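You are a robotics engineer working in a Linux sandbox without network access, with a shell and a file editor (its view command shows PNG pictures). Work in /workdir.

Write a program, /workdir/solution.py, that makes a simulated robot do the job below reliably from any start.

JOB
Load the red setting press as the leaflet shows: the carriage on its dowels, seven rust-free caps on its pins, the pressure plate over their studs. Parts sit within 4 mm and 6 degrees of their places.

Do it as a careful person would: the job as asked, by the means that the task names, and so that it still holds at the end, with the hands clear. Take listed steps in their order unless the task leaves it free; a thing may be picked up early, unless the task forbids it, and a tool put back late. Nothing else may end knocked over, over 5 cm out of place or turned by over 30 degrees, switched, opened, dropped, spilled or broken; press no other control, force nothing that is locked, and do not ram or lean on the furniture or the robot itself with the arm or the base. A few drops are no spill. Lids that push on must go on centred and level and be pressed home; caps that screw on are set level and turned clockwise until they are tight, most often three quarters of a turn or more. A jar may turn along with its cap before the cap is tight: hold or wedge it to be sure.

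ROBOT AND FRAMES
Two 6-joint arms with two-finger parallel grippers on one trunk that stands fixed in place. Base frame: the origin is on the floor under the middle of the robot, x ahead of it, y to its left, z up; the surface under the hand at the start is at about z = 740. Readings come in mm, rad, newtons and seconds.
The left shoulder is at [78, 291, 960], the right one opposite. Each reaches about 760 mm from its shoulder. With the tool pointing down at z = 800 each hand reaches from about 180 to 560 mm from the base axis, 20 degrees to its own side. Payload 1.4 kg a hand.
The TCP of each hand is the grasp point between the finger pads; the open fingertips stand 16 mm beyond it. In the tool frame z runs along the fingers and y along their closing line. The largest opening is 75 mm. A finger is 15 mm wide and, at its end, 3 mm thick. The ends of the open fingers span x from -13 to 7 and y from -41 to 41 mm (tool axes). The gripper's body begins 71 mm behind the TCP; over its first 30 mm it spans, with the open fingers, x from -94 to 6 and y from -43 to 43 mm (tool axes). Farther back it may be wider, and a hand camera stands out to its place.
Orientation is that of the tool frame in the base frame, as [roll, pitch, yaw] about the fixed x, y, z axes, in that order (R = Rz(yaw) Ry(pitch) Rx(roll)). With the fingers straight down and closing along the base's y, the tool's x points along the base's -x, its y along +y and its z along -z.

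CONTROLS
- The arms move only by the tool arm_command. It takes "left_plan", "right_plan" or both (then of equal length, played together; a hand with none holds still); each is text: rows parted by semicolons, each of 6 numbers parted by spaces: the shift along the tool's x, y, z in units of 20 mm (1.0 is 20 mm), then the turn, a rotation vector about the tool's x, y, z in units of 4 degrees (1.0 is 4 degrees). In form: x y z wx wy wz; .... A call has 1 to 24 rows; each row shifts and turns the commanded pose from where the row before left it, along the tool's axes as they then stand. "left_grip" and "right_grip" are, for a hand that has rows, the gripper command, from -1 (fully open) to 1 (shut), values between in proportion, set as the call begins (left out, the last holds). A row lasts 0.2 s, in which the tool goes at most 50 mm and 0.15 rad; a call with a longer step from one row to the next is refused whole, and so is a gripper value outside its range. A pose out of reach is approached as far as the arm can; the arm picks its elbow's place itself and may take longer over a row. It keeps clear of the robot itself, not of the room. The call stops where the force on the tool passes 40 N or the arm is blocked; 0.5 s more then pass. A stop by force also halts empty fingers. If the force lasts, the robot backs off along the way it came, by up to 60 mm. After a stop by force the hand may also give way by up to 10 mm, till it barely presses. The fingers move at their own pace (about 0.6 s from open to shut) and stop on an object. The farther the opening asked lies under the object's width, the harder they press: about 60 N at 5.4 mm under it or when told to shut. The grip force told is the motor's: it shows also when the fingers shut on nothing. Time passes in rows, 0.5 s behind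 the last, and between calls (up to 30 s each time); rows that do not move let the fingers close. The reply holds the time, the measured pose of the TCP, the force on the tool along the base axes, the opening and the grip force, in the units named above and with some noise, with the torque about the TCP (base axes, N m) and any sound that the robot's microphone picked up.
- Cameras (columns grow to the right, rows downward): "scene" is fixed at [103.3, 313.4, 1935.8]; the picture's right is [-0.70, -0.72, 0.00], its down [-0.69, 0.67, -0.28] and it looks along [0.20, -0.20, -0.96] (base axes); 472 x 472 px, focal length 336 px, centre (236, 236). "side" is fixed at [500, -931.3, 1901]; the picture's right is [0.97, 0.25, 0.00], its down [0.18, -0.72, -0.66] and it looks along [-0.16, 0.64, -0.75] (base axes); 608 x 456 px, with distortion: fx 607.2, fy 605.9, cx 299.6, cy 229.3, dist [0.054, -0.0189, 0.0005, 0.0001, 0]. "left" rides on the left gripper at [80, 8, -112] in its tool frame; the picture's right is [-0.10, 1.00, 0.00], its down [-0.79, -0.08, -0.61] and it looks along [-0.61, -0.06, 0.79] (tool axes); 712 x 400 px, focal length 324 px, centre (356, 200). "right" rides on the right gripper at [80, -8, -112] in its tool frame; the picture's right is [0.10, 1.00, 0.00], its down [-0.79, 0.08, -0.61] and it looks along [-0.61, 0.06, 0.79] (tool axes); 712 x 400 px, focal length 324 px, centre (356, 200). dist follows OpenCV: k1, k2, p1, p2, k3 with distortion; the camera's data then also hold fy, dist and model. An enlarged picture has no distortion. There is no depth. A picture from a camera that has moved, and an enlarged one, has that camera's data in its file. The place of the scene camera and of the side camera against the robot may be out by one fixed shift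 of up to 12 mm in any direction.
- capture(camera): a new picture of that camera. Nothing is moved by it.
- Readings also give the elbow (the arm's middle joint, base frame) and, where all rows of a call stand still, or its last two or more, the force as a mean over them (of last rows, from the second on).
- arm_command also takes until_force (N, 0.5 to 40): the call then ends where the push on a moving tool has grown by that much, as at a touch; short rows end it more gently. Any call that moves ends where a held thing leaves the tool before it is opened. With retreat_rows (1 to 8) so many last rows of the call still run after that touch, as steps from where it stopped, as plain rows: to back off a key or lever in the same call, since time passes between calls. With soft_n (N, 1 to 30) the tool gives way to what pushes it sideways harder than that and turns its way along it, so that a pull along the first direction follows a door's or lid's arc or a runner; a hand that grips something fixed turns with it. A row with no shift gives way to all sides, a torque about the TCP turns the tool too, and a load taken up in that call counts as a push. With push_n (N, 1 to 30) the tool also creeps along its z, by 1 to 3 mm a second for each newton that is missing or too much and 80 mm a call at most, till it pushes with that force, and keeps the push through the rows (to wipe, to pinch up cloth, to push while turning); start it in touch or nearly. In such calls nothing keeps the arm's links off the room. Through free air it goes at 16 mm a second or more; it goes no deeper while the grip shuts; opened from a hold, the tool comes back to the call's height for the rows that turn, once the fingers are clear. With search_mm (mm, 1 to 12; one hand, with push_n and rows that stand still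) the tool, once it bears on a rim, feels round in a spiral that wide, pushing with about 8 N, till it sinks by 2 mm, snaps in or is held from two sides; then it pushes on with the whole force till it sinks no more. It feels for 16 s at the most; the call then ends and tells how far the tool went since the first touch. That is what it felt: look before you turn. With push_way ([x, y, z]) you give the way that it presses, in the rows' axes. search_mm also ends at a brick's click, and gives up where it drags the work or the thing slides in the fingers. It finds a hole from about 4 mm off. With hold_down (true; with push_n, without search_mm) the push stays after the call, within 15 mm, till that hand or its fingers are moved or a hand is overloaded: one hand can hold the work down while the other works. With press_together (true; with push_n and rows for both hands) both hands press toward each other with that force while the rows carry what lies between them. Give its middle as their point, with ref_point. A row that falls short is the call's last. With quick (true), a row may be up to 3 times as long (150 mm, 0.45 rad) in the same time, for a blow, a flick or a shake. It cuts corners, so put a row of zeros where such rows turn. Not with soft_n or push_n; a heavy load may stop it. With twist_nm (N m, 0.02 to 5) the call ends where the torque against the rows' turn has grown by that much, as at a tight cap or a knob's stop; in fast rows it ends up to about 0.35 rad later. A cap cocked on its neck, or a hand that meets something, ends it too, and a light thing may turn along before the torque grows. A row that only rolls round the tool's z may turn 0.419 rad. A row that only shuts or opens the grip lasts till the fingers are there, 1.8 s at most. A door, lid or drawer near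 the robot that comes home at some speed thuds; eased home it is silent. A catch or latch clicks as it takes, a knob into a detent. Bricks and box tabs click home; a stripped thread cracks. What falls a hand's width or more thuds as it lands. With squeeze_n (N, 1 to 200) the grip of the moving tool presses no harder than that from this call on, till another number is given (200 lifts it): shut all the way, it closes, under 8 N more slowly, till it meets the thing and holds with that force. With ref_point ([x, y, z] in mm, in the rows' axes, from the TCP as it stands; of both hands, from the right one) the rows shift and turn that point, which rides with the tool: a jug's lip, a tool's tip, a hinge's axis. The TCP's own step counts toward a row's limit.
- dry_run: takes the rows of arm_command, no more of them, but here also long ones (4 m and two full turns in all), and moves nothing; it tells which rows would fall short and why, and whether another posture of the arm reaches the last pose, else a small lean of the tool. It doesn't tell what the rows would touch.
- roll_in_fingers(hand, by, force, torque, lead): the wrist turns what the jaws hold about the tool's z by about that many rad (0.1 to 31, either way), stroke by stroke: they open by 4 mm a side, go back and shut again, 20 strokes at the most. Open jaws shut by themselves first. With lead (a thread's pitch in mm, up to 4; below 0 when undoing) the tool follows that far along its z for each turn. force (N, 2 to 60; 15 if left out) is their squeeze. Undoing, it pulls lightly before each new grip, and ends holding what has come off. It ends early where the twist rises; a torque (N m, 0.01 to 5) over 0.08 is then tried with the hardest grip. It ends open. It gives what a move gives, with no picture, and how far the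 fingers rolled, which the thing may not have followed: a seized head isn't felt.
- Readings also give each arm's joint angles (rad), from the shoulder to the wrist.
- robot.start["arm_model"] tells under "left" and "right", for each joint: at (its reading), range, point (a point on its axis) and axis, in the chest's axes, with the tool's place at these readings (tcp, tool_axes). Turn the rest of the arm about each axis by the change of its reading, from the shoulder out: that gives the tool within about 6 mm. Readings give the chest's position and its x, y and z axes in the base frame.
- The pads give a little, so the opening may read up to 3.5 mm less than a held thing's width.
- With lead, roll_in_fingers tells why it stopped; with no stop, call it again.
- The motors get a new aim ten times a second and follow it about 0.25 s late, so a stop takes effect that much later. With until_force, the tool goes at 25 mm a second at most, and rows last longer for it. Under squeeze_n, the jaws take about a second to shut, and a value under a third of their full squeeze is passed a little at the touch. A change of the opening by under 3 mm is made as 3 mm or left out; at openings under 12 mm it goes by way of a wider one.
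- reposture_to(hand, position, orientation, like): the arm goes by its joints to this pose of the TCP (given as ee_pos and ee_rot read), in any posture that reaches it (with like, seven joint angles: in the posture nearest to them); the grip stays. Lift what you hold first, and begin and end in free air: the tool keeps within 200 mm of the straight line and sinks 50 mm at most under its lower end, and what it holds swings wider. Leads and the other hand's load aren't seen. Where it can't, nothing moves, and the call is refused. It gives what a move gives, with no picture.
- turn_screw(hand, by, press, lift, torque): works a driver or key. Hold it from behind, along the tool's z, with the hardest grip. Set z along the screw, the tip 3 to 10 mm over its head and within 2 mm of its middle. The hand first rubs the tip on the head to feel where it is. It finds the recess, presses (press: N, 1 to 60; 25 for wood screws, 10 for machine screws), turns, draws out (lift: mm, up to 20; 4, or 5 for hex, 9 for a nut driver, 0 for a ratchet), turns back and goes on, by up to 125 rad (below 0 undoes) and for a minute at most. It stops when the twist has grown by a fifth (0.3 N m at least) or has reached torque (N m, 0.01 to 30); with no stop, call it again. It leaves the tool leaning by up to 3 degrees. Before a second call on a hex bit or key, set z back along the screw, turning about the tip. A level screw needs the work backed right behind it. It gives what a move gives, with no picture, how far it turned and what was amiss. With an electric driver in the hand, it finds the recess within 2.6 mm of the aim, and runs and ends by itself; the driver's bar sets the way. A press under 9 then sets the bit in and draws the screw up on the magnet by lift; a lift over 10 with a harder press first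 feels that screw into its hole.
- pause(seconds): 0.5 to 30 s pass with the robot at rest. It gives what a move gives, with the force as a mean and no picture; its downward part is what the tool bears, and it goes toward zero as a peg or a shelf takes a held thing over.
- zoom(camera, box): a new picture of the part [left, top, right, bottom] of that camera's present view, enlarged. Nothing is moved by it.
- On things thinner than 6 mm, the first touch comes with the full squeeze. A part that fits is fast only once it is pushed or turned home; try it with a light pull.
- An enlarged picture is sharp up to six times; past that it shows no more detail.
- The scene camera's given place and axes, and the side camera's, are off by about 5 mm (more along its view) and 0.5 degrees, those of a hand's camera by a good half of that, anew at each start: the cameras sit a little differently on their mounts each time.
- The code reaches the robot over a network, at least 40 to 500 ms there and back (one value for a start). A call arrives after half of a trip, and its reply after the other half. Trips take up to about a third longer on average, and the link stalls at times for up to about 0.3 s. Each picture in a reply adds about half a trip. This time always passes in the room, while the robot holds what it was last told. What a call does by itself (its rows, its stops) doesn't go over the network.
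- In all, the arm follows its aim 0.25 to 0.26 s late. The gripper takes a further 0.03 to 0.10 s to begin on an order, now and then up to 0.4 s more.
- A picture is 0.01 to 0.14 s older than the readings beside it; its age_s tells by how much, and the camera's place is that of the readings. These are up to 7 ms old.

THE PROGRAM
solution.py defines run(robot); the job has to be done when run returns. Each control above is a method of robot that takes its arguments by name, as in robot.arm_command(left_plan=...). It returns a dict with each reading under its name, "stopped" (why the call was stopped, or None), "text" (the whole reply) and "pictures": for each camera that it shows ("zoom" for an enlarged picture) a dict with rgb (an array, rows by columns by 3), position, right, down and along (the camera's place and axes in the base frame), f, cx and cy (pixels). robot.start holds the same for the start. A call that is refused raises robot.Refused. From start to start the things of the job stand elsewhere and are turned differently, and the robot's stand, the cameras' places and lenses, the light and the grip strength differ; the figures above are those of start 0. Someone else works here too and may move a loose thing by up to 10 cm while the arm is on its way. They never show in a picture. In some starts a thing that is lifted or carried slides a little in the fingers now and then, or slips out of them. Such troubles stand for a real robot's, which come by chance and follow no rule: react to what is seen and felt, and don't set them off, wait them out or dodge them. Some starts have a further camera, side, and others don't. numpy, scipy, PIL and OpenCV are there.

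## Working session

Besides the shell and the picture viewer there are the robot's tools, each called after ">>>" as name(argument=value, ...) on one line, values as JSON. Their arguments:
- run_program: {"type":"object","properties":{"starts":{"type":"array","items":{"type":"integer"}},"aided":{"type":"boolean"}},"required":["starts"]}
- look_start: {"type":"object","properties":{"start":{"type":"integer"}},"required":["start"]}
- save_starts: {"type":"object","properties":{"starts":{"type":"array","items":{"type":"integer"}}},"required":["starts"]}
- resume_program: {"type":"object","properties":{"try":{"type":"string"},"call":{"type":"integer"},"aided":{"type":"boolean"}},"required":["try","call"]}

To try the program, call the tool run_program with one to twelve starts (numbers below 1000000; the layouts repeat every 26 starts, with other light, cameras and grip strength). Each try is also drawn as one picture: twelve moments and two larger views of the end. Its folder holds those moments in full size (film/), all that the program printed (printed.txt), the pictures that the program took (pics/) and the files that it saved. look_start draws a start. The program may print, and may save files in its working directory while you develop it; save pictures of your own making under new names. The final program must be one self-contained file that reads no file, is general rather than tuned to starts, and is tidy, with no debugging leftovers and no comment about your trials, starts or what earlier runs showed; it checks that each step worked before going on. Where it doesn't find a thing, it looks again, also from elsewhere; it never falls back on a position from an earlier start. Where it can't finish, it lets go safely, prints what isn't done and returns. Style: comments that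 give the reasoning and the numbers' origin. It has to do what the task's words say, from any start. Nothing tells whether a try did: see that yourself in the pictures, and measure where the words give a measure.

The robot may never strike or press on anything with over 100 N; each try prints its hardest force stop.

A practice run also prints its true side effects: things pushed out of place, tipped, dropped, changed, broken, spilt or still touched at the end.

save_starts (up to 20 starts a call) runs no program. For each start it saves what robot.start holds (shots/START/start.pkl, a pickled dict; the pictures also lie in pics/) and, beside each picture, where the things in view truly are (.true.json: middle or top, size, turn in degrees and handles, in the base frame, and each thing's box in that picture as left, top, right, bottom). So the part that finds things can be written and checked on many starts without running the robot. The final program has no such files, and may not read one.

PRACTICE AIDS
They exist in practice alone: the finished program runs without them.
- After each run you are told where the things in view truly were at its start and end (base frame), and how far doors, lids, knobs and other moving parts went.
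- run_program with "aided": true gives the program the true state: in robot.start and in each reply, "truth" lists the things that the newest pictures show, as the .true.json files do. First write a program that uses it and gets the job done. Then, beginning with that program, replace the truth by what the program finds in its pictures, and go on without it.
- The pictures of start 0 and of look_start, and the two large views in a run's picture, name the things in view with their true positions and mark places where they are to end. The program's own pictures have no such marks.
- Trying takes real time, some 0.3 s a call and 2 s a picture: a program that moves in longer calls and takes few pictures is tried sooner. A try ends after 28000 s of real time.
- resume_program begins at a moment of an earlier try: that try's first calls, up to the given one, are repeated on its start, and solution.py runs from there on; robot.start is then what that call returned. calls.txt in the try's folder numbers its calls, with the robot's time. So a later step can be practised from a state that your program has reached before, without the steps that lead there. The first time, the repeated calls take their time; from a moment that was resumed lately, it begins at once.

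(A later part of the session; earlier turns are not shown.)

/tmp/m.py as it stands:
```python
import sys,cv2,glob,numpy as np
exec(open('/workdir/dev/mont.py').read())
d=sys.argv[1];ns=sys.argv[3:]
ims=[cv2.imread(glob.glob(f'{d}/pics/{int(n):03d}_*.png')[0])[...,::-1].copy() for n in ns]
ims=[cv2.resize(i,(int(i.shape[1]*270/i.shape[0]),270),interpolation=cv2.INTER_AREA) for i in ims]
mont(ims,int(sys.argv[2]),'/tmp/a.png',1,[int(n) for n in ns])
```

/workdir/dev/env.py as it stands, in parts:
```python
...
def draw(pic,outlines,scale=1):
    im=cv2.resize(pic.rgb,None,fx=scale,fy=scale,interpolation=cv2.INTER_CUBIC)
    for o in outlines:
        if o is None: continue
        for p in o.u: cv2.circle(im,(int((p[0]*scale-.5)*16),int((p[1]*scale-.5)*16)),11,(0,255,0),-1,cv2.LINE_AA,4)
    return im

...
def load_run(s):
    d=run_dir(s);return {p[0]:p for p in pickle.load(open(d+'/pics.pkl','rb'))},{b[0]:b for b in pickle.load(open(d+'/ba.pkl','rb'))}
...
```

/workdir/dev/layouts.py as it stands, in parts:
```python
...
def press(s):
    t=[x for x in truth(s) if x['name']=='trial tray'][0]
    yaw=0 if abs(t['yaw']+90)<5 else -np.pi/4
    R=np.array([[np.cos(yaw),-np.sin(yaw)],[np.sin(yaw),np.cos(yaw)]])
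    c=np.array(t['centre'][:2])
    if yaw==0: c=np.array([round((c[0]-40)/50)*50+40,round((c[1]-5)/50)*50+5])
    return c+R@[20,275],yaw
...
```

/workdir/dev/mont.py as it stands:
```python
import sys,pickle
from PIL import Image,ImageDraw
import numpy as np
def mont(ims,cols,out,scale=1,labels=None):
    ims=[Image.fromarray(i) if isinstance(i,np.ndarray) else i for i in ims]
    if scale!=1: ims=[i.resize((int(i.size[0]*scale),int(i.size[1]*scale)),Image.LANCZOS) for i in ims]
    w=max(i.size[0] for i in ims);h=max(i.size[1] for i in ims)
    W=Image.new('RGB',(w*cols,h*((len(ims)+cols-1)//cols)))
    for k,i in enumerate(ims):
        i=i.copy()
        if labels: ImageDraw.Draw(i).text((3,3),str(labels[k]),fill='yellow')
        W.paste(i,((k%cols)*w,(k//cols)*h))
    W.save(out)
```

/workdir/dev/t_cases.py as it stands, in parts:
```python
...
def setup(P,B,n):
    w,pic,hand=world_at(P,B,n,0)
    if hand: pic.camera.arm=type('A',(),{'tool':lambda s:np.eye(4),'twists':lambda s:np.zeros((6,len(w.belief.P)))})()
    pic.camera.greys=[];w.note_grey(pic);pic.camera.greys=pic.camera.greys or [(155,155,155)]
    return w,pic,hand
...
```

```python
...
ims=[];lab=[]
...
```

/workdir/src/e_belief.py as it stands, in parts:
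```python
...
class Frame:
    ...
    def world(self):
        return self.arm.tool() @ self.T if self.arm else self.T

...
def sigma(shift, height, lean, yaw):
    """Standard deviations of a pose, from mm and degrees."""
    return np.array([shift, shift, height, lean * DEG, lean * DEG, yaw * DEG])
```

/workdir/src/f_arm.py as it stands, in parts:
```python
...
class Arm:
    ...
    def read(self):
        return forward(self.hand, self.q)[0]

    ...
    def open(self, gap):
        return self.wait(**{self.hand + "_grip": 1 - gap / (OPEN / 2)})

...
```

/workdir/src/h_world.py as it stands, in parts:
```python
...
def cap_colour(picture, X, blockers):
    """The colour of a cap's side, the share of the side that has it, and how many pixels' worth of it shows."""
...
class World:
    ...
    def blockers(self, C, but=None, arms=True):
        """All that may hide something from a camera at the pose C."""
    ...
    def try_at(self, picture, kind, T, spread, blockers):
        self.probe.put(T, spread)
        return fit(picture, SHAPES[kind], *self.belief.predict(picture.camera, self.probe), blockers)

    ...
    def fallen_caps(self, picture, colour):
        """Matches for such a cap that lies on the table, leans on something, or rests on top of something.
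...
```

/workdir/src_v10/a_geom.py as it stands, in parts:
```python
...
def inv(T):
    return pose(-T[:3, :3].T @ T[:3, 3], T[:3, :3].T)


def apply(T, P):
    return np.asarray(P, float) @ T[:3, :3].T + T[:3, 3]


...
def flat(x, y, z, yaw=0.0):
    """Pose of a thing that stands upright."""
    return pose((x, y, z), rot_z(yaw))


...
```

View /workdir/runs/043_start627/film.png

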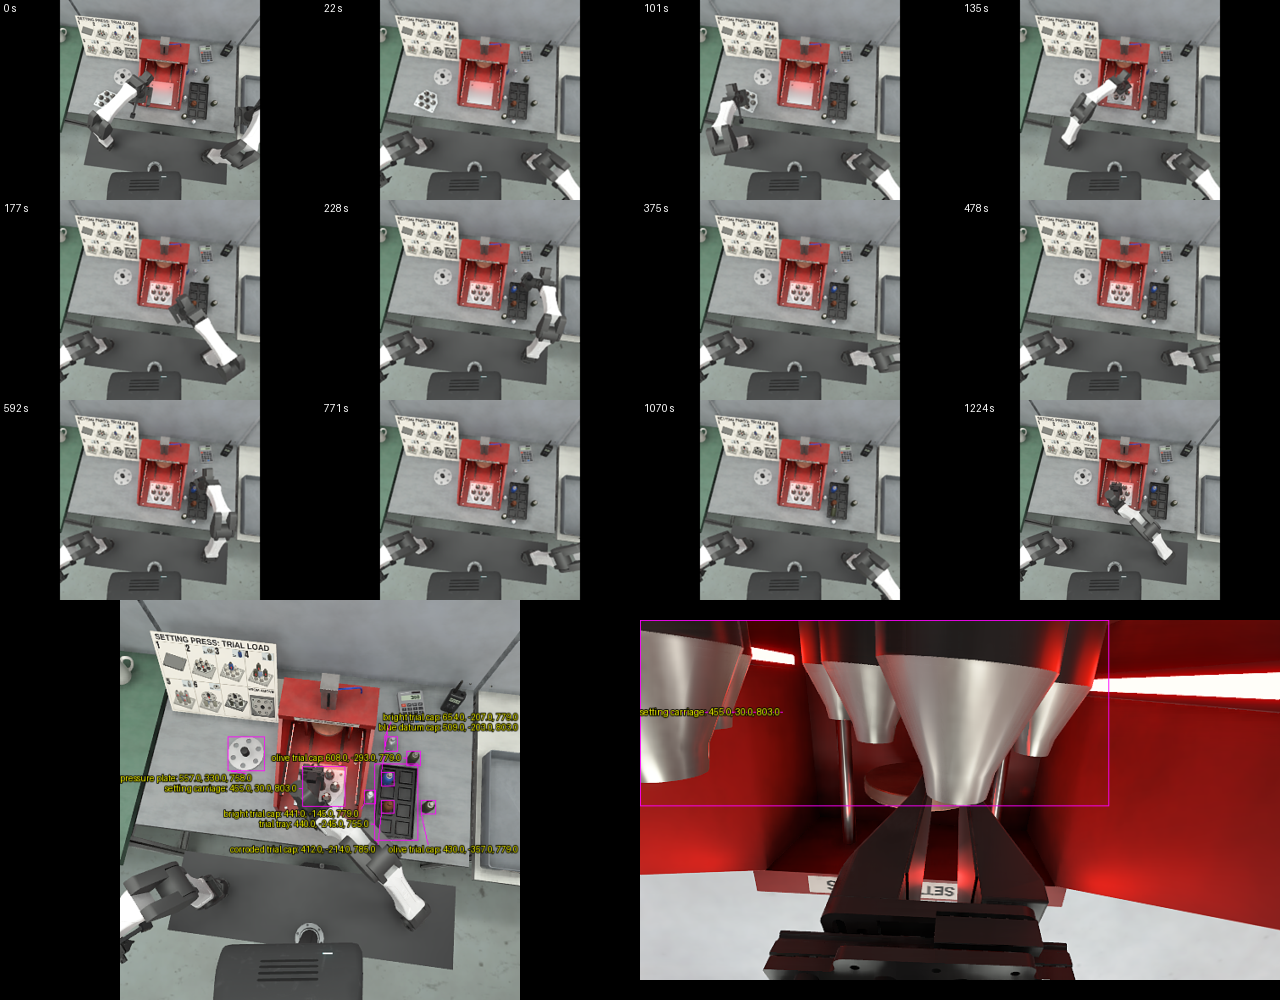

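```bash
cd /workdir; sed -n '/^\[109\]/,/^\[160\]/p;/^\[568\]/,/^\[589\]/p' runs/043_start627/log.txt | cut -c1-200; cat dev/m.py
```

```text
[109] FORCED DROP blue [([509.0, -203.0, 803.0], 0)]
[109] TROUBLE the cap has slipped out
[110]     right rows 5 {'right_grip': 1.0} F [ 0.9  0.1 -1.2] gap 0.0 
[112]   pic53 right press12:0.89/0.2/4 carri14:0.79/0.2/1 olive16:0.80/0.7/0 rusty18:0.82/0.7/1 brigh19:0.80/0.9/1 olive22:0.89/0.6/1 | no:  
[130]   found blue24 0.83 [  61.1 -238.2    6. ] yaw -0.2 lean 0.0
[130] plan blue24 [  61.1 -238.2    6. ] yaw -0.2 lean 0.0 cost 0.3 right  tilt 30 head 20 direct
[135]   pic70 right press12:0.91/0.1/1 olive16:0.91/0.8/1 brigh17:0.73/0.3/0 brigh19:0.86/0.6/1 | no: car:0.91/0.1/2 cap:0.47/0.6/15 MISSED blue24
[135] inspected blue24 False [  61.1 -238.2    6. ] yaw -0.1 lean 0.0 TRUE blue d [509.0, -203.0, 803.0] y3.0 t0
[135] TROUBLE the cap is not where it was
[137]   pic71 right press12:0.91/0.3/0 carri14:0.83/0.4/2 olive16:0.90/0.8/1 brigh17:0.72/1.0/0 rusty18:0.75/0.5/0 brigh19:0.87/0.9/2 | no:  
[155]   found blue25 0.83 [  61.1 -238.2    6. ] yaw -0.1 lean 0.0
[155] plan blue25 [  61.1 -238.2    6. ] yaw -0.1 lean 0.0 cost 0.3 right  tilt 30 head 20 direct
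[159]   pic88 right press12:0.90/0.2/0 olive16:0.91/0.8/1 brigh17:0.76/0.3/0 brigh19:0.85/0.6/1 | no: car:0.91/0.1/2 cap:0.50/0.6/14 MISSED blue25
[159] inspected blue25 False [  61.1 -238.2    6. ] yaw -0.1 lean 0.0 TRUE blue d [509.0, -203.0, 803.0] y3.0 t0
[159] TROUBLE the cap is not where it was
[161]   pic89 right press12:0.91/0.3/1 carri14:0.83/0.3/2 olive16:0.91/0.8/1 brigh17:0.72/1.0/0 rusty18:0.73/0.5/1 brigh19:0.88/0.9/2 | no:  
[179]   found blue26 0.83 [  61.1 -238.2    6. ] yaw -0.1 lean 0.0
[179] plan blue26 [  61.1 -238.2    6. ] yaw -0.1 lean 0.0 cost 0.3 right  tilt 30 head 20 direct
[183]   pic106 right press12:0.90/0.2/0 olive16:0.91/0.8/1 brigh17:0.72/0.4/0 brigh19:0.86/0.6/0 | no: car:0.91/0.1/2 cap:0.44/0.6/15 MISSED blue26
[183] inspected blue26 False [  61.1 -238.2    6. ] yaw -0.1 lean 0.0 TRUE blue d [509.0, -203.0, 803.0] y3.0 t0
[183] TROUBLE the cap is not where it was
[185]   pic107 right press12:0.91/0.3/1 carri14:0.85/0.3/2 olive16:0.91/0.8/1 brigh17:0.73/1.0/0 rusty18:0.77/0.5/1 brigh19:0.88/0.9/2 | no:  
[204]   found blue27 0.83 [  61.1 -238.2    6. ] yaw -0.1 lean 0.0
[204] plan blue27 [  61.1 -238.2    6. ] yaw -0.1 lean 0.0 cost 0.3 right  tilt 30 head 20 direct
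[209]   pic124 right press12:0.91/0.1/0 olive16:0.92/0.8/1 brigh17:0.77/0.3/0 brigh19:0.87/0.6/1 | no: car:0.91/0.0/2 cap:0.49/0.6/15 MISSED blue27
[209] inspected blue27 False [  61.1 -238.2    6. ] yaw -0.1 lean 0.0 TRUE blue d [509.0, -203.0, 803.0] y3.0 t0
[209] TROUBLE the cap is not where it was
[212]   pic125 right press12:0.91/0.3/2 carri14:0.84/0.4/2 olive16:0.91/0.8/1 brigh17:0.73/1.0/0 rusty18:0.76/0.4/0 brigh19:0.88/0.9/2 | no:  
[231]   found blue28 0.82 [  61.1 -238.2    6. ] yaw -0.1 lean 0.0
[231] plan blue28 [  61.1 -238.2    6. ] yaw -0.1 lean 0.0 cost 0.3 right  tilt 30 head 20 direct
[235]   pic142 right press12:0.91/0.1/0 olive16:0.92/0.8/1 brigh17:0.71/0.3/0 brigh19:0.87/0.6/1 | no: car:0.92/0.0/2 cap:0.47/0.6/15 MISSED blue28
[235] inspected blue28 False [  61.1 -238.2    6. ] yaw -0.1 lean 0.0 TRUE blue d [509.0, -203.0, 803.0] y3.0 t0
[235] TROUBLE the cap is not where it was
[237]   pic143 right press12:0.91/0.3/1 carri14:0.85/0.4/2 olive16:0.92/0.8/0 brigh17:0.73/1.0/0 rusty18:0.74/0.5/0 brigh19:0.88/0.9/2 | no:  
[255]   found blue29 0.83 [  61.1 -238.2    6. ] yaw -0.1 lean 0.0
[255] plan blue29 [  61.1 -238.2    6. ] yaw -0.1 lean 0.0 cost 0.3 right  tilt 30 head 20 direct
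[259]   pic160 right press12:0.91/0.1/0 olive16:0.91/0.8/1 brigh17:0.79/0.3/0 brigh19:0.88/0.6/1 | no: car:0.92/0.1/2 cap:0.41/0.6/13 MISSED blue29
[259] inspected blue29 False [  61.1 -238.2    6. ] yaw -0.1 lean 0.0 TRUE blue d [509.0, -203.0, 803.0] y3.0 t0
[259] TROUBLE the cap is not where it was
[262]   pic161 right press12:0.92/0.3/1 carri14:0.83/0.4/2 olive16:0.92/0.8/1 brigh17:0.74/1.0/0 rusty18:0.79/0.5/1 brigh19:0.88/0.9/1 | no:  
[281]   found blue30 0.81 [  61.1 -238.2    6. ] yaw -0.1 lean 0.0
[281] plan blue30 [  61.1 -238.2    6. ] yaw -0.1 lean 0.0 cost 0.3 right  tilt 30 head 20 direct
[285]   pic178 right press12:0.90/0.1/0 olive16:0.92/0.8/1 brigh17:0.76/0.3/0 brigh19:0.86/0.6/1 | no: car:0.92/0.1/2 cap:0.51/0.6/14 
[287]   pic179 right press12:0.81/0.1/5 brigh17:0.84/0.8/1 olive22:0.91/0.7/3 | no: cap:0.39/0.6/5 MISSED blue30
[287] inspected blue30 False [  61.1 -238.2    6. ] yaw -0.1 lean 0.0 TRUE blue d [509.0, -203.0, 803.0] y3.0 t0
[287] TROUBLE the cap is not where it was
[289]   pic180 right press12:0.91/0.3/1 carri14:0.85/0.4/2 olive16:0.92/0.8/0 brigh17:0.76/1.0/0 rusty18:0.77/0.4/1 brigh19:0.87/0.9/1 | no:  
[307]   found blue31 0.82 [  61.1 -238.2    6. ] yaw -0.1 lean 0.0
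[307] plan blue31 [  61.1 -238.2    6. ] yaw -0.1 lean 0.0 cost 0.3 right  tilt 30 head 20 direct
[311]   pic197 right press12:0.90/0.1/0 olive16:0.92/0.8/1 brigh17:0.80/0.3/0 brigh19:0.87/0.6/1 | no: car:0.92/0.0/2 cap:0.47/0.6/13 MISSED blue31
[311] inspected blue31 False [  61.1 -238.2    6. ] yaw -0.1 lean 0.0 TRUE blue d [509.0, -203.0, 803.0] y3.0 t0
[311] TROUBLE the cap is not where it was
[313]   pic198 right press12:0.91/0.3/1 carri14:0.84/0.3/2 olive16:0.91/0.8/0 brigh17:0.74/1.0/0 rusty18:0.76/0.5/0 brigh19:0.88/0.9/2 | no:  
[331]   found blue32 0.83 [  61.1 -238.2    6. ] yaw -0.1 lean 0.0
[331] plan blue32 [  61.1 -238.2    6. ] yaw -0.1 lean 0.0 cost 0.3 right  tilt 30 head 20 direct
[336]   pic215 right press12:0.90/0.1/0 olive16:0.92/0.8/1 brigh17:0.78/0.3/0 brigh19:0.88/0.6/1 | no: car:0.92/0.0/2 cap:0.45/0.6/15 MISSED blue32
[336] inspected blue32 False [  61.1 -238.2    6. ] yaw -0.1 lean 0.0 TRUE blue d [509.0, -203.0, 803.0] y3.0 t0
[336] TROUBLE the cap is not where it was
[338]   pic216 right press12:0.91/0.3/1 carri14:0.84/0.3/3 olive16:0.92/0.8/1 brigh17:0.72/1.0/0 rusty18:0.77/0.5/0 brigh19:0.89/0.9/1 | no:  
[356]   found blue33 0.82 [  61.  -238.2    6. ] yaw -0.1 lean 0.0
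[356] plan blue33 [  61.  -238.2    6. ] yaw -0.1 lean 0.0 cost 0.3 right  tilt 30 head 20 direct
[360]   pic233 right press12:0.91/0.1/0 olive16:0.92/0.8/1 brigh17:0.81/0.3/0 brigh19:0.85/0.6/1 | no: car:0.91/0.1/2 cap:0.48/0.6/14 MISSED blue33
[360] inspected blue33 False [  61.  -238.2    6. ] yaw -0.1 lean 0.0 TRUE blue d [509.0, -203.0, 803.0] y3.0 t0
[360] TROUBLE the cap is not where it was
[362]   pic234 right press12:0.91/0.3/1 carri14:0.84/0.3/2 olive16:0.92/0.8/0 brigh17:0.75/1.0/0 rusty18:0.79/0.5/0 brigh19:0.89/0.9/1 | no:  
[381]   found blue34 0.83 [  61.1 -238.2    6. ] yaw -0.1 lean 0.0
[381] plan blue34 [  61.1 -238.2    6. ] yaw -0.1 lean 0.0 cost 0.3 right  tilt 30 head 20 direct
[385]   pic251 right press12:0.91/0.1/0 olive16:0.92/0.8/1 brigh17:0.76/0.3/0 brigh19:0.87/0.6/1 | no: car:0.91/0.1/2 cap:0.49/0.6/12 MISSED blue34
[385] inspected blue34 False [  61.1 -238.2    6. ] yaw -0.0 lean 0.0 TRUE blue d [509.0, -203.0, 803.0] y3.0 t0
[385] TROUBLE the cap is not where it was
[387]   pic252 right press12:0.91/0.3/1 carri14:0.84/0.4/3 olive16:0.91/0.8/0 brigh17:0.75/1.0/0 rusty18:0.74/0.5/1 brigh19:0.87/0.9/2 | no:  
[405]   found blue35 0.83 [  61.  -238.2    6. ] yaw -0.0 lean 0.0
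[405] plan blue35 [  61.  -238.2    6. ] yaw -0.0 lean 0.0 cost 0.3 right  tilt 30 head 20 direct
[409]   pic269 right press12:0.92/0.1/0 olive16:0.92/0.8/0 brigh17:0.78/0.3/0 brigh19:0.85/0.6/1 | no: car:0.91/0.0/2 cap:0.48/0.6/14 MISSED blue35
[409] inspected blue35 False [  61.  -238.2    6. ] yaw -0.0 lean 0.0 TRUE blue d [509.0, -203.0, 803.0] y3.0 t0
[409] TROUBLE the cap is not where it was
[411]   pic270 right press12:0.91/0.3/1 carri14:0.84/0.4/2 olive16:0.93/0.8/0 brigh17:0.74/1.0/0 rusty18:0.74/0.5/0 brigh19:0.87/0.9/2 | no:  
[429]   found blue36 0.83 [  61.1 -238.2    6. ] yaw -0.0 lean 0.0
[429] plan blue36 [  61.1 -238.2    6. ] yaw -0.0 lean 0.0 cost 0.3 right  tilt 30 head 20 direct
[433]   pic287 right press12:0.90/0.1/0 olive16:0.92/0.8/0 brigh17:0.81/0.3/0 brigh19:0.88/0.6/1 | no: car:0.92/0.0/2 cap:0.47/0.6/15 MISSED blue36
[433] inspected blue36 False [  61.1 -238.2    6. ] yaw -0.0 lean 0.0 TRUE blue d [509.0, -203.0, 803.0] y3.0 t0
[433] TROUBLE the cap is not where it was
[435]   pic288 right press12:0.91/0.3/1 carri14:0.83/0.3/3 olive16:0.92/0.8/0 brigh17:0.74/1.0/0 rusty18:0.77/0.5/0 brigh19:0.88/0.9/2 | no:  
[453]   found blue37 0.82 [  61.1 -238.2    6. ] yaw -0.0 lean 0.0
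[453] plan blue37 [  61.1 -238.2    6. ] yaw -0.0 lean 0.0 cost 0.3 right  tilt 30 head 20 direct
[458]   pic305 right press12:0.91/0.1/2 olive16:0.92/0.8/0 brigh17:0.83/0.3/0 brigh19:0.87/0.6/1 | no: car:0.91/0.0/1 cap:0.48/0.6/16 MISSED blue37
[458] inspected blue37 False [  61.1 -238.2    6. ] yaw -0.0 lean 0.0 TRUE blue d [509.0, -203.0, 803.0] y3.0 t0
[458] TROUBLE the cap is not where it was
[460]   pic306 right press12:0.90/0.3/1 carri14:0.84/0.4/3 olive16:0.92/0.8/1 brigh17:0.74/1.0/0 rusty18:0.74/0.4/0 brigh19:0.88/0.9/1 | no:  
[478]   found blue38 0.83 [  61.1 -238.2    6. ] yaw -0.0 lean 0.0
[478] plan blue38 [  61.1 -238.2    6. ] yaw -0.0 lean 0.0 cost 0.3 right  tilt 30 head 20 direct
[482]   pic323 right press12:0.91/0.1/0 olive16:0.92/0.8/0 brigh17:0.76/0.3/0 brigh19:0.88/0.6/0 | no: car:0.92/0.0/1 cap:0.48/0.6/14 MISSED blue38
[482] inspected blue38 False [  61.1 -238.2    6. ] yaw -0.0 lean 0.0 TRUE blue d [509.0, -203.0, 803.0] y3.0 t0
[482] TROUBLE the cap is not where it was
[482] TROUBLE the cap is not where it was
[482] RESULT ('blue', True, 'the cap is not where it was', 406)
[484]   pic324 right press12:0.91/0.3/1 carri14:0.84/0.3/3 olive16:0.92/0.8/0 brigh17:0.74/1.0/0 rusty18:0.76/0.5/0 brigh19:0.87/0.9/2 | no:  
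[484] plan olive16 [ 154.8 -325.7   -0.9] yaw -0.0 lean 0.1 cost 0.5 right  tilt 35 head 0 direct
[484] plan olive20 [-147.  -187.9    0.2] yaw -0.0 lean 0.1 cost 0.3 left  tilt 30 head -60 direct
[484] plan olive22 [ -24.5 -390.7   -0.1] yaw -0.0 lean 0.0 cost 0.6 right  tilt 35 head 50 direct
[491]   pic325 left press12:0.80/0.2/3 olive20:0.85/1.0/1 brigh21:0.75/0.5/0 olive22:0.89/0.6/0 | no:  
[491] inspected olive20 True [-147.  -187.9    0.2] yaw -0.0 lean 0.1 TRUE olive  [309.0, -156.0, 779.0] y-113.0 t0
[491] plan olive20 [-147.  -187.9    0.2] yaw -0.0 lean 0.1 cost 0.3 left  tilt 30 head -60 direct
[491] take olive20
[492]     left rows 5 {'left_grip': 0.36} F [-0.1  0.5  1.7] gap 23.8 
[494]   pic326 left press12:0.78/0.1/4 olive16:0.73/0.7/0 rusty18:0.82/0.4/0 olive20:0.83/0.8/1 brigh21:0.75/1.0/1 olive22:0.86/0.4/0 | no:  
[497]   pic327 left olive16:0.72/0.7/0 olive20:0.79/1.0/1 brigh21:0.75/1.0/0 olive22:0.80/0.5/0 | no: pre:0.74/0.1/2 
[499]     left rows 5 {'left_grip': 1.0} F [0.2 0.3 0.8] gap 14.0 
[502]   pic328 left olive20:0.72/0.7/1 press12:0.92/0.1/5 olive16:0.80/0.7/0 brigh17:0.84/0.5/0 rusty18:0.89/0.6/0 brigh19:0.91/0.3/0 brigh21:0.79/0.8/0 | no:  
[502] set_down olive20
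[504]   pic329 left olive20:0.85/0.7/0 press12:0.86/0.3/1 rusty18:0.89/0.2/0 olive22:0.88/0.4/0 | no: car:0.91/0.1/0 
[506]   pic330 left olive20:0.84/0.7/1 press12:0.82/0.3/0 carri14:0.86/0.2/1 | no:  
[508]   pic331 left olive20:0.87/0.7/2 press12:0.83/0.3/3 carri14:0.87/0.2/1 | no:  
[510]     left rows 4 {'left_grip': -0.2} F [ 0.7 -2.  -0.6] gap 45.0 
[512]     left rows 5 {'left_grip': 1.0} F [-1.7  1.5 -0.5] gap 0.0 
[513] FORCED DROP olive [([359.0, -216.0, 782.0], 58)]
[513] TROUBLE the cap has slipped out
[514]     left rows 5 {'left_grip': 1.0} F [-1.   2.2 -0.8] gap 0.0 
[517]   pic332 left press12:0.87/0.3/3 carri14:0.87/0.3/1 olive16:0.80/0.5/0 rusty18:0.77/0.6/7 brigh21:0.80/1.0/0 | no:  
[537]   found blue39 0.82 [  61.1 -238.2    6. ] yaw -0.0 lean 0.0
[555]   found olive40 0.82 [-122.8 -253.1   36.9] yaw 0.0 lean 56.7
[555] plan olive40 [-122.8 -253.1   36.9] yaw 0.0 lean 56.7 cost 6.4 right  tilt 15 head 11 direct
[558]   pic367 right press12:0.89/0.4/3 carri14:0.85/0.8/4 olive16:0.82/0.7/0 rusty18:0.85/0.2/0 brigh19:0.82/1.0/0 olive22:0.93/1.0/3 olive40:0.85/0.8/9 | no:  
[558] inspected olive40 True [-129.8 -248.5   21.5] yaw -11.5 lean 57.5 TRUE olive  [359.0, -216.0, 782.0] y-88.0 t58
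[558] plan olive40 [-129.8 -248.5   21.5] yaw -11.5 lean 57.5 cost 10.9 right  tilt 18 head 2 direct
[558] take olive40
[559]     right rows 5 {'right_grip': 0.36} F [0.9 0.2 0.2] gap 23.9 
[561]   pic368 right press12:0.89/0.3/1 carri14:0.87/0.6/0 brigh17:0.73/0.4/0 rusty18:0.81/0.5/2 brigh19:0.80/1.0/0 olive22:0.92/1.0/5 blue39:0.57/0.5/7 olive40:0.74/0.6/2 | no:  
[563]   pic369 right press12:0.88/0.2/3 carri14:0.79/0.3/2 rusty18:0.58/0.3/0 brigh19:0.79/0.7/0 olive22:0.92/1.0/2 olive40:0.69/0.6/1 | no: cap:0.49/0.2/3 
[566]     right rows 5 {'right_grip': 1.0} F [-0.3 -0.5  0.7] gap 14.2 
[568]   pic370 right olive40:0.79/0.5/0 press12:0.87/0.3/2 carri14:0.88/0.9/0 brigh17:0.76/0.5/0 brigh19:0.78/0.9/0 olive22:0.91/1.0/3 | no:  
[568]   pic370 right olive40:0.79/0.5/0 press12:0.87/0.3/2 carri14:0.88/0.9/0 brigh17:0.76/0.5/0 brigh19:0.78/0.9/0 olive22:0.91/1.0/3 | no:  
[568] set_down olive40
[568] set_down olive40
[571]   pic371 right olive40:0.86/0.6/1 press12:0.95/0.1/5 | no:  
[571]   pic371 right olive40:0.86/0.6/1 press12:0.95/0.1/5 | no:  
[573]   pic372 right olive40:0.85/0.6/0 press12:0.93/0.1/1 | no:  
[573]   pic372 right olive40:0.85/0.6/0 press12:0.93/0.1/1 | no:  
[576]   pic373 right olive40:0.85/0.6/0 press12:0.93/0.1/3 | no:  
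[576]   pic373 right olive40:0.85/0.6/0 press12:0.93/0.1/3 | no:  
[578]   pic374 right olive40:0.80/0.2/0 press12:0.83/0.2/9 carri14:0.59/0.2/6 | no:  
[578]   pic374 right olive40:0.80/0.2/0 press12:0.83/0.2/9 carri14:0.59/0.2/6 | no:  
[583]   pic375 right olive40:0.88/0.2/0 press12:0.83/0.2/5 carri14:0.62/0.2/0 | no:  
[583]   pic375 right olive40:0.88/0.2/0 press12:0.83/0.2/5 carri14:0.62/0.2/0 | no:  
[588]   pic376 right press12:0.83/0.1/7 carri14:0.70/0.3/2 | no:  
[588]   pic376 right press12:0.83/0.1/7 carri14:0.70/0.3/2 | no:  
[588] TROUBLE the cap does not show in the fingers
[588] TROUBLE the cap does not show in the fingers
[589]     right rows 5 {'right_grip': 1.0} F [ 0.1  0.  -1.2] gap 14.2 
[589]     right rows 5 {'right_grip': 1.0} F [ 0.1  0.  -1.2] gap 14.2 
[589] TROUBLE there is no spot to put the cap down
[590]     right rows 5 {'right_grip': 1.0} F [-0.7 -0.6 -1.2] gap 14.2 
[590] TROUBLE there is no spot to put the cap down
[591]     right rows 5 {'right_grip': 1.0} F [-0.2  0.5 -1. ] gap 14.2 
[591] TROUBLE there is no spot to put the cap down
[592]     right rows 5 {'right_grip': 1.0} F [ 0.1  0.1 -2.4] gap 14.2 
[592] TROUBLE there is no spot to put the cap down
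[593]     right rows 5 {'right_grip': 1.0} F [ 0.1  0.4 -1.4] gap 14.2 
[593] TROUBLE there is no spot to put the cap down
[594]     right rows 5 {'right_grip': 1.0} F [-0.1 -0.4 -2.3] gap 14.2 
[594] TROUBLE there is no spot to put the cap down
[595]     right rows 5 {'right_grip': 1.0} F [-0.2 -0.1 -1.4] gap 14.2 
[595] TROUBLE there is no spot to put the cap down
[596]     right rows 5 {'right_grip': 1.0} F [ 0.2 -0.1 -1.3] gap 14.2 
[596] TROUBLE there is no spot to put the cap down
[597]     right rows 5 {'right_grip': 1.0} F [-0.5  0.3 -1. ] gap 14.2 
[597] TROUBLE there is no spot to put the cap down
[598]     right rows 5 {'right_grip': 1.0} F [ 0.2 -0.2 -2.1] gap 14.2 
[598] TROUBLE there is no spot to put the cap down
[599]     right rows 5 {'right_grip': 1.0} F [ 0.7 -0.6 -0.6] gap 14.2 
[599] TROUBLE there is no spot to put the cap down
[600]     right rows 5 {'right_grip': 1.0} F [ 0.5  0.9 -1.6] gap 14.2 
[600] TROUBLE there is no spot to put the cap down
[601]     right rows 5 {'right_grip': 1.0} F [ 0.2 -0.2 -1.2] gap 14.2 
[601] TROUBLE there is no spot to put the cap down
[602]     right rows 5 {'right_grip': 1.0} F [-0.7  1.4 -1.6] gap 14.2 
[602] TROUBLE there is no spot to put the cap down
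[602] TROUBLE there is no spot to put the cap down
[603]     right rows 5 {'right_grip': 1.0} F [ 0.1 -0.3 -1.2] gap 14.2 
[603] TROUBLE there is no spot to put the cap down
[604]     right rows 5 {'right_grip': 1.0} F [-0.4 -0.6 -0.9] gap 14.2 
[604] TROUBLE there is no spot to put the cap down
[604] lead pct [ 3.2  5.2  9.  10.4]
import sys,glob,os
exec(open('/workdir/dev/mont.py').read())
d='/workdir/runs/'+sys.argv[1];cols=int(sys.argv[2]);sc=float(sys.argv[3]);out=sys.argv[4]
fs=[glob.glob(f'{d}/pics/{int(n):03d}_*.png')[0] for n in sys.argv[5:]]
mont([Image.open(f).convert('RGB') for f in fs],cols,out,sc,[os.path.basename(f)[:-4] for f in fs])
```

```bash
cd /workdir; for s in 631 634 636 638; do echo == $s; grep -v "rows 5\|^\[[0-9]*\]   pic\|sight\|^\[2[0-9]\]\|^\[1[0-9]\]\|^\[3[0-9]\]" runs/043_start$s/log.txt | grep "FORCED\|found\|TROUBLE\|RESULT\|inspected.*False\|relay\|SIDE\|CAUGHT" | cut -c1-170; done
```

```text
== 631
[44]   found blue23 0.88 [ 159.7 -186.5    0. ] yaw 45.2 lean 0.0
[112] FORCED DROP blue [([165.0, -625.0, 758.0], 90)]
[112] TROUBLE the cap has slipped out
[115]   found blue24 0.77 [  92.3 -414.8   18.4] yaw 117.8 lean 90.0
[115] plan blue24 [  92.3 -414.8   18.4] yaw 117.8 lean 90.0 cost 24.5 right SIDE1 tilt 30 head -54 relay [-162.  195.] lean 0
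[118] plan blue24 [  92.5 -415.4   18.3] yaw 163.3 lean 90.0 cost 24.6 right SIDE1 tilt 30 head -55 relay [-162.  195.] lean 0
[189] RESULT ('blue', True, 'ok', 99)
[210] TROUBLE the hand was stopped (it does not get there)
[255] RESULT ('olive', True, 'ok', 66)
[274] FORCED DROP bright [([199.0, -500.0, 803.0], 0)]
[274] TROUBLE the cap has slipped out
[277]   found brigh25 0.93 [ -11.5 -295.7   26.2] yaw 46.0 lean 0.2
[306] RESULT ('bright', True, 'ok', 51)
[306] TROUBLE test over
== 634
[84] FORCED DROP blue [([487.0, -24.0, 778.0], 136)]
[84] TROUBLE the cap has slipped out
[124]   found blue24 0.65 [  84.8 -266.3   35.4] yaw -94.6 lean 14.0
[128] inspected blue24 False [  84.8 -266.3   35.4] yaw -94.6 lean 14.0 TRUE blue d [487.0, -24.0, 778.0] y-156.0 t136
[128] TROUBLE the cap is not where it was
[131]   found blue25 0.90 [  88.8 -283.    66.6] yaw -81.9 lean 134.3
[131] plan blue25 [  88.8 -283.    66.6] yaw -81.9 lean 134.3 cost 39.6 left SIDE2 tilt 20 head -48 relay [-91.4 277.4] lean 90
[133] plan blue25 [  89.1 -283.    66.1] yaw -76.5 lean 134.1 cost 39.7 left SIDE2 tilt 18 head -54 relay [-91.4 277.4] lean 90
[193] RESULT ('blue', True, 'ok', 127)
[212] FORCED DROP olive [([295.0, 41.0, 774.0], 141)]
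[212] TROUBLE the cap has slipped out
[252]   found olive26 0.88 [-108.5 -222.3   76.8] yaw -145.4 lean 141.6
[252] plan olive26 [-108.5 -222.3   76.8] yaw -145.4 lean 141.6 cost 33.7 left SIDE0 tilt 22 head -96 relay [-151.4  262.4] lean 90
[255] plan olive26 [-112.5 -215.    65.3] yaw -143.9 lean 141.0 cost 34.5 left SIDE0 tilt 15 head -87 relay [-91.4 277.4] lean 90
[320] RESULT ('olive', True, 'ok', 127)
[342] FORCED DROP bright [([423.0, -14.0, 777.0], 103)]
[342] TROUBLE the cap has slipped out
[345]   found brigh27 0.88 [ -19.1 -248.1   47.4] yaw 175.6 lean 104.0
[345] plan brigh27 [ -19.1 -248.1   47.4] yaw 175.6 lean 104.0 cost 35.4 left SIDE1 tilt 16 head 4 relay [-172.6  442.7] lean 90
[348] plan brigh27 [ -19.2 -248.4   46.9] yaw 176.7 lean 103.4 cost 35.4 left SIDE1 tilt 17 head 5 relay [-172.6  442.7] lean 90
[405] RESULT ('bright', True, 'ok', 85)
[405] TROUBLE test over
== 636
[104] FORCED DROP blue [([515.0, -166.0, 783.0], 55)]
[104] TROUBLE the cap has slipped out
[107]   found blue24 0.82 [  41.6 -247.    22.4] yaw -168.2 lean 55.0
[119] TROUBLE the cap cannot be set down there as it is held
[173] RESULT ('blue', True, 'ok', 97)
[197] FORCED DROP olive [([420.0, -155.0, 781.0], 85)]
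[197] TROUBLE the cap has slipped out
[200]   found olive25 0.74 [-124.9 -250.7   41.7] yaw 36.4 lean 84.5
[200] plan olive25 [-124.9 -250.7   41.7] yaw 36.4 lean 84.5 cost 28.6 right SIDE3 tilt -0 head 25 relay [-162. -465.] lean 0
[206] plan olive25 [-123.  -251.9   39.1] yaw -11.9 lean 84.5 cost 31.5 right SIDE3 tilt -0 head 23 relay [-162. -465.] lean 0
[269] RESULT ('olive', True, 'ok', 96)
[288] FORCED DROP bright [([312.0, -64.0, 758.0], 90)]
[288] TROUBLE the cap has slipped out
[291]   found brigh26 0.70 [-232.1 -156.7   18.5] yaw 16.8 lean 90.0
[334] RESULT ('bright', True, 'ok', 65)
[334] TROUBLE test over
== 638
[91] FORCED DROP blue [([647.0, -161.0, 758.0], 90)]
[91] TROUBLE the cap has slipped out
[113]   found blue24 0.91 [ 115.5 -163.6   18.4] yaw -46.4 lean 90.0
[113] plan blue24 [ 115.5 -163.6   18.4] yaw -46.4 lean 90.0 cost 42.3 right SIDE5 tilt 6 head -47 relay [  47.2 -478. ] lean 90
[117] plan blue24 [ 118.  -162.8   14.4] yaw -47.6 lean 88.3 cost 44.6 right SIDE5 tilt 2 head -47 relay [  47.2 -478. ] lean 90
[199] RESULT ('blue', True, 'ok', 138)
[233] RESULT ('olive', False, 'ok', 34)
[257] FORCED DROP bright [([411.0, -208.0, 781.0], 64)]
[257] TROUBLE the cap has slipped out
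[260]   found rusty25 0.73 [ -34.1 -248.9    6. ] yaw 1.0 lean 0.0
[282]   found brigh26 0.91 [-130.2 -242.4   26.4] yaw 0.6 lean 63.8
[301]   found brigh27 0.75 [  34.9 -184.2    0. ] yaw 1.0 lean 0.0
[326] RESULT ('bright', True, 'ok', 93)
[326] TROUBLE test over
```

```bash
cd /workdir; cat > /tmp/t.py <<'EOF'
exec(open('/workdir/dev/t_cases.py').read().split("if __name__=='__main__':\n    ims")[0])
P,B=load_run('043_start627');ims=[]
for n in (53,70,71,376):
    w,pic,hand=setup(P,B,n);ims.append(pic.rgb)
    if n>300: continue
    w.things=[t for t in w.things if not(t.kind=='cap' and np.linalg.norm(apply(inv(w.press.T),t.T[:3,3])[:2]-(61,-238))<8)]
    fix=None
    for z,xy in ((24,(54,-233)),(24,(57,-235))):
        T=w.press.T@flat(*xy,z);bl=w.blockers(pic.camera.world());o=w.try_at(pic,'cap',T,sigma(4,6,7,6),bl)
        if o: print(n,round(o.score,2),round(o.share,2),(inv(w.press.T)@pic.camera.world()@o.X)[:3,3],cap_colour(pic,o.X,bl));ims[-1]=draw(pic,[o])
    print([(round(m,2),round(a[3].score,2)) for m,a in w.fallen_caps(pic,'blue')])
mont(ims,2,'/tmp/a.png',1)
EOF
python3 /tmp/t.py
```

```text
53 0.88 0.31 [  54.27 -235.52   25.89] ('blue', np.float64(1.0), np.float64(61.02786782931078))
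53 0.9 0.26 [  54.91 -235.11   25.37] ('blue', np.float64(1.0), np.float64(59.61930992558632))
[]
70 0.9 0.59 [  52.11 -235.4    24.37] ('blue', np.float64(1.0), np.float64(93.1285866067991))
70 0.9 0.59 [  52.25 -235.37   24.35] ('blue', np.float64(1.0), np.float64(93.06910037981356))
[(np.float64(0.73), 0.9), (np.float64(0.72), 0.9), (np.float64(0.62), 0.78), (np.float64(0.71), 0.9), (np.float64(0.72), 0.9)]
71 0.82 0.41 [  52.43 -236.63   26.15] ('blue', np.float64(1.0), np.float64(77.31345561747888))
71 0.82 0.4 [  52.66 -236.61   26.05] ('blue', np.float64(1.0), np.float64(77.24383022547778))
[]
```

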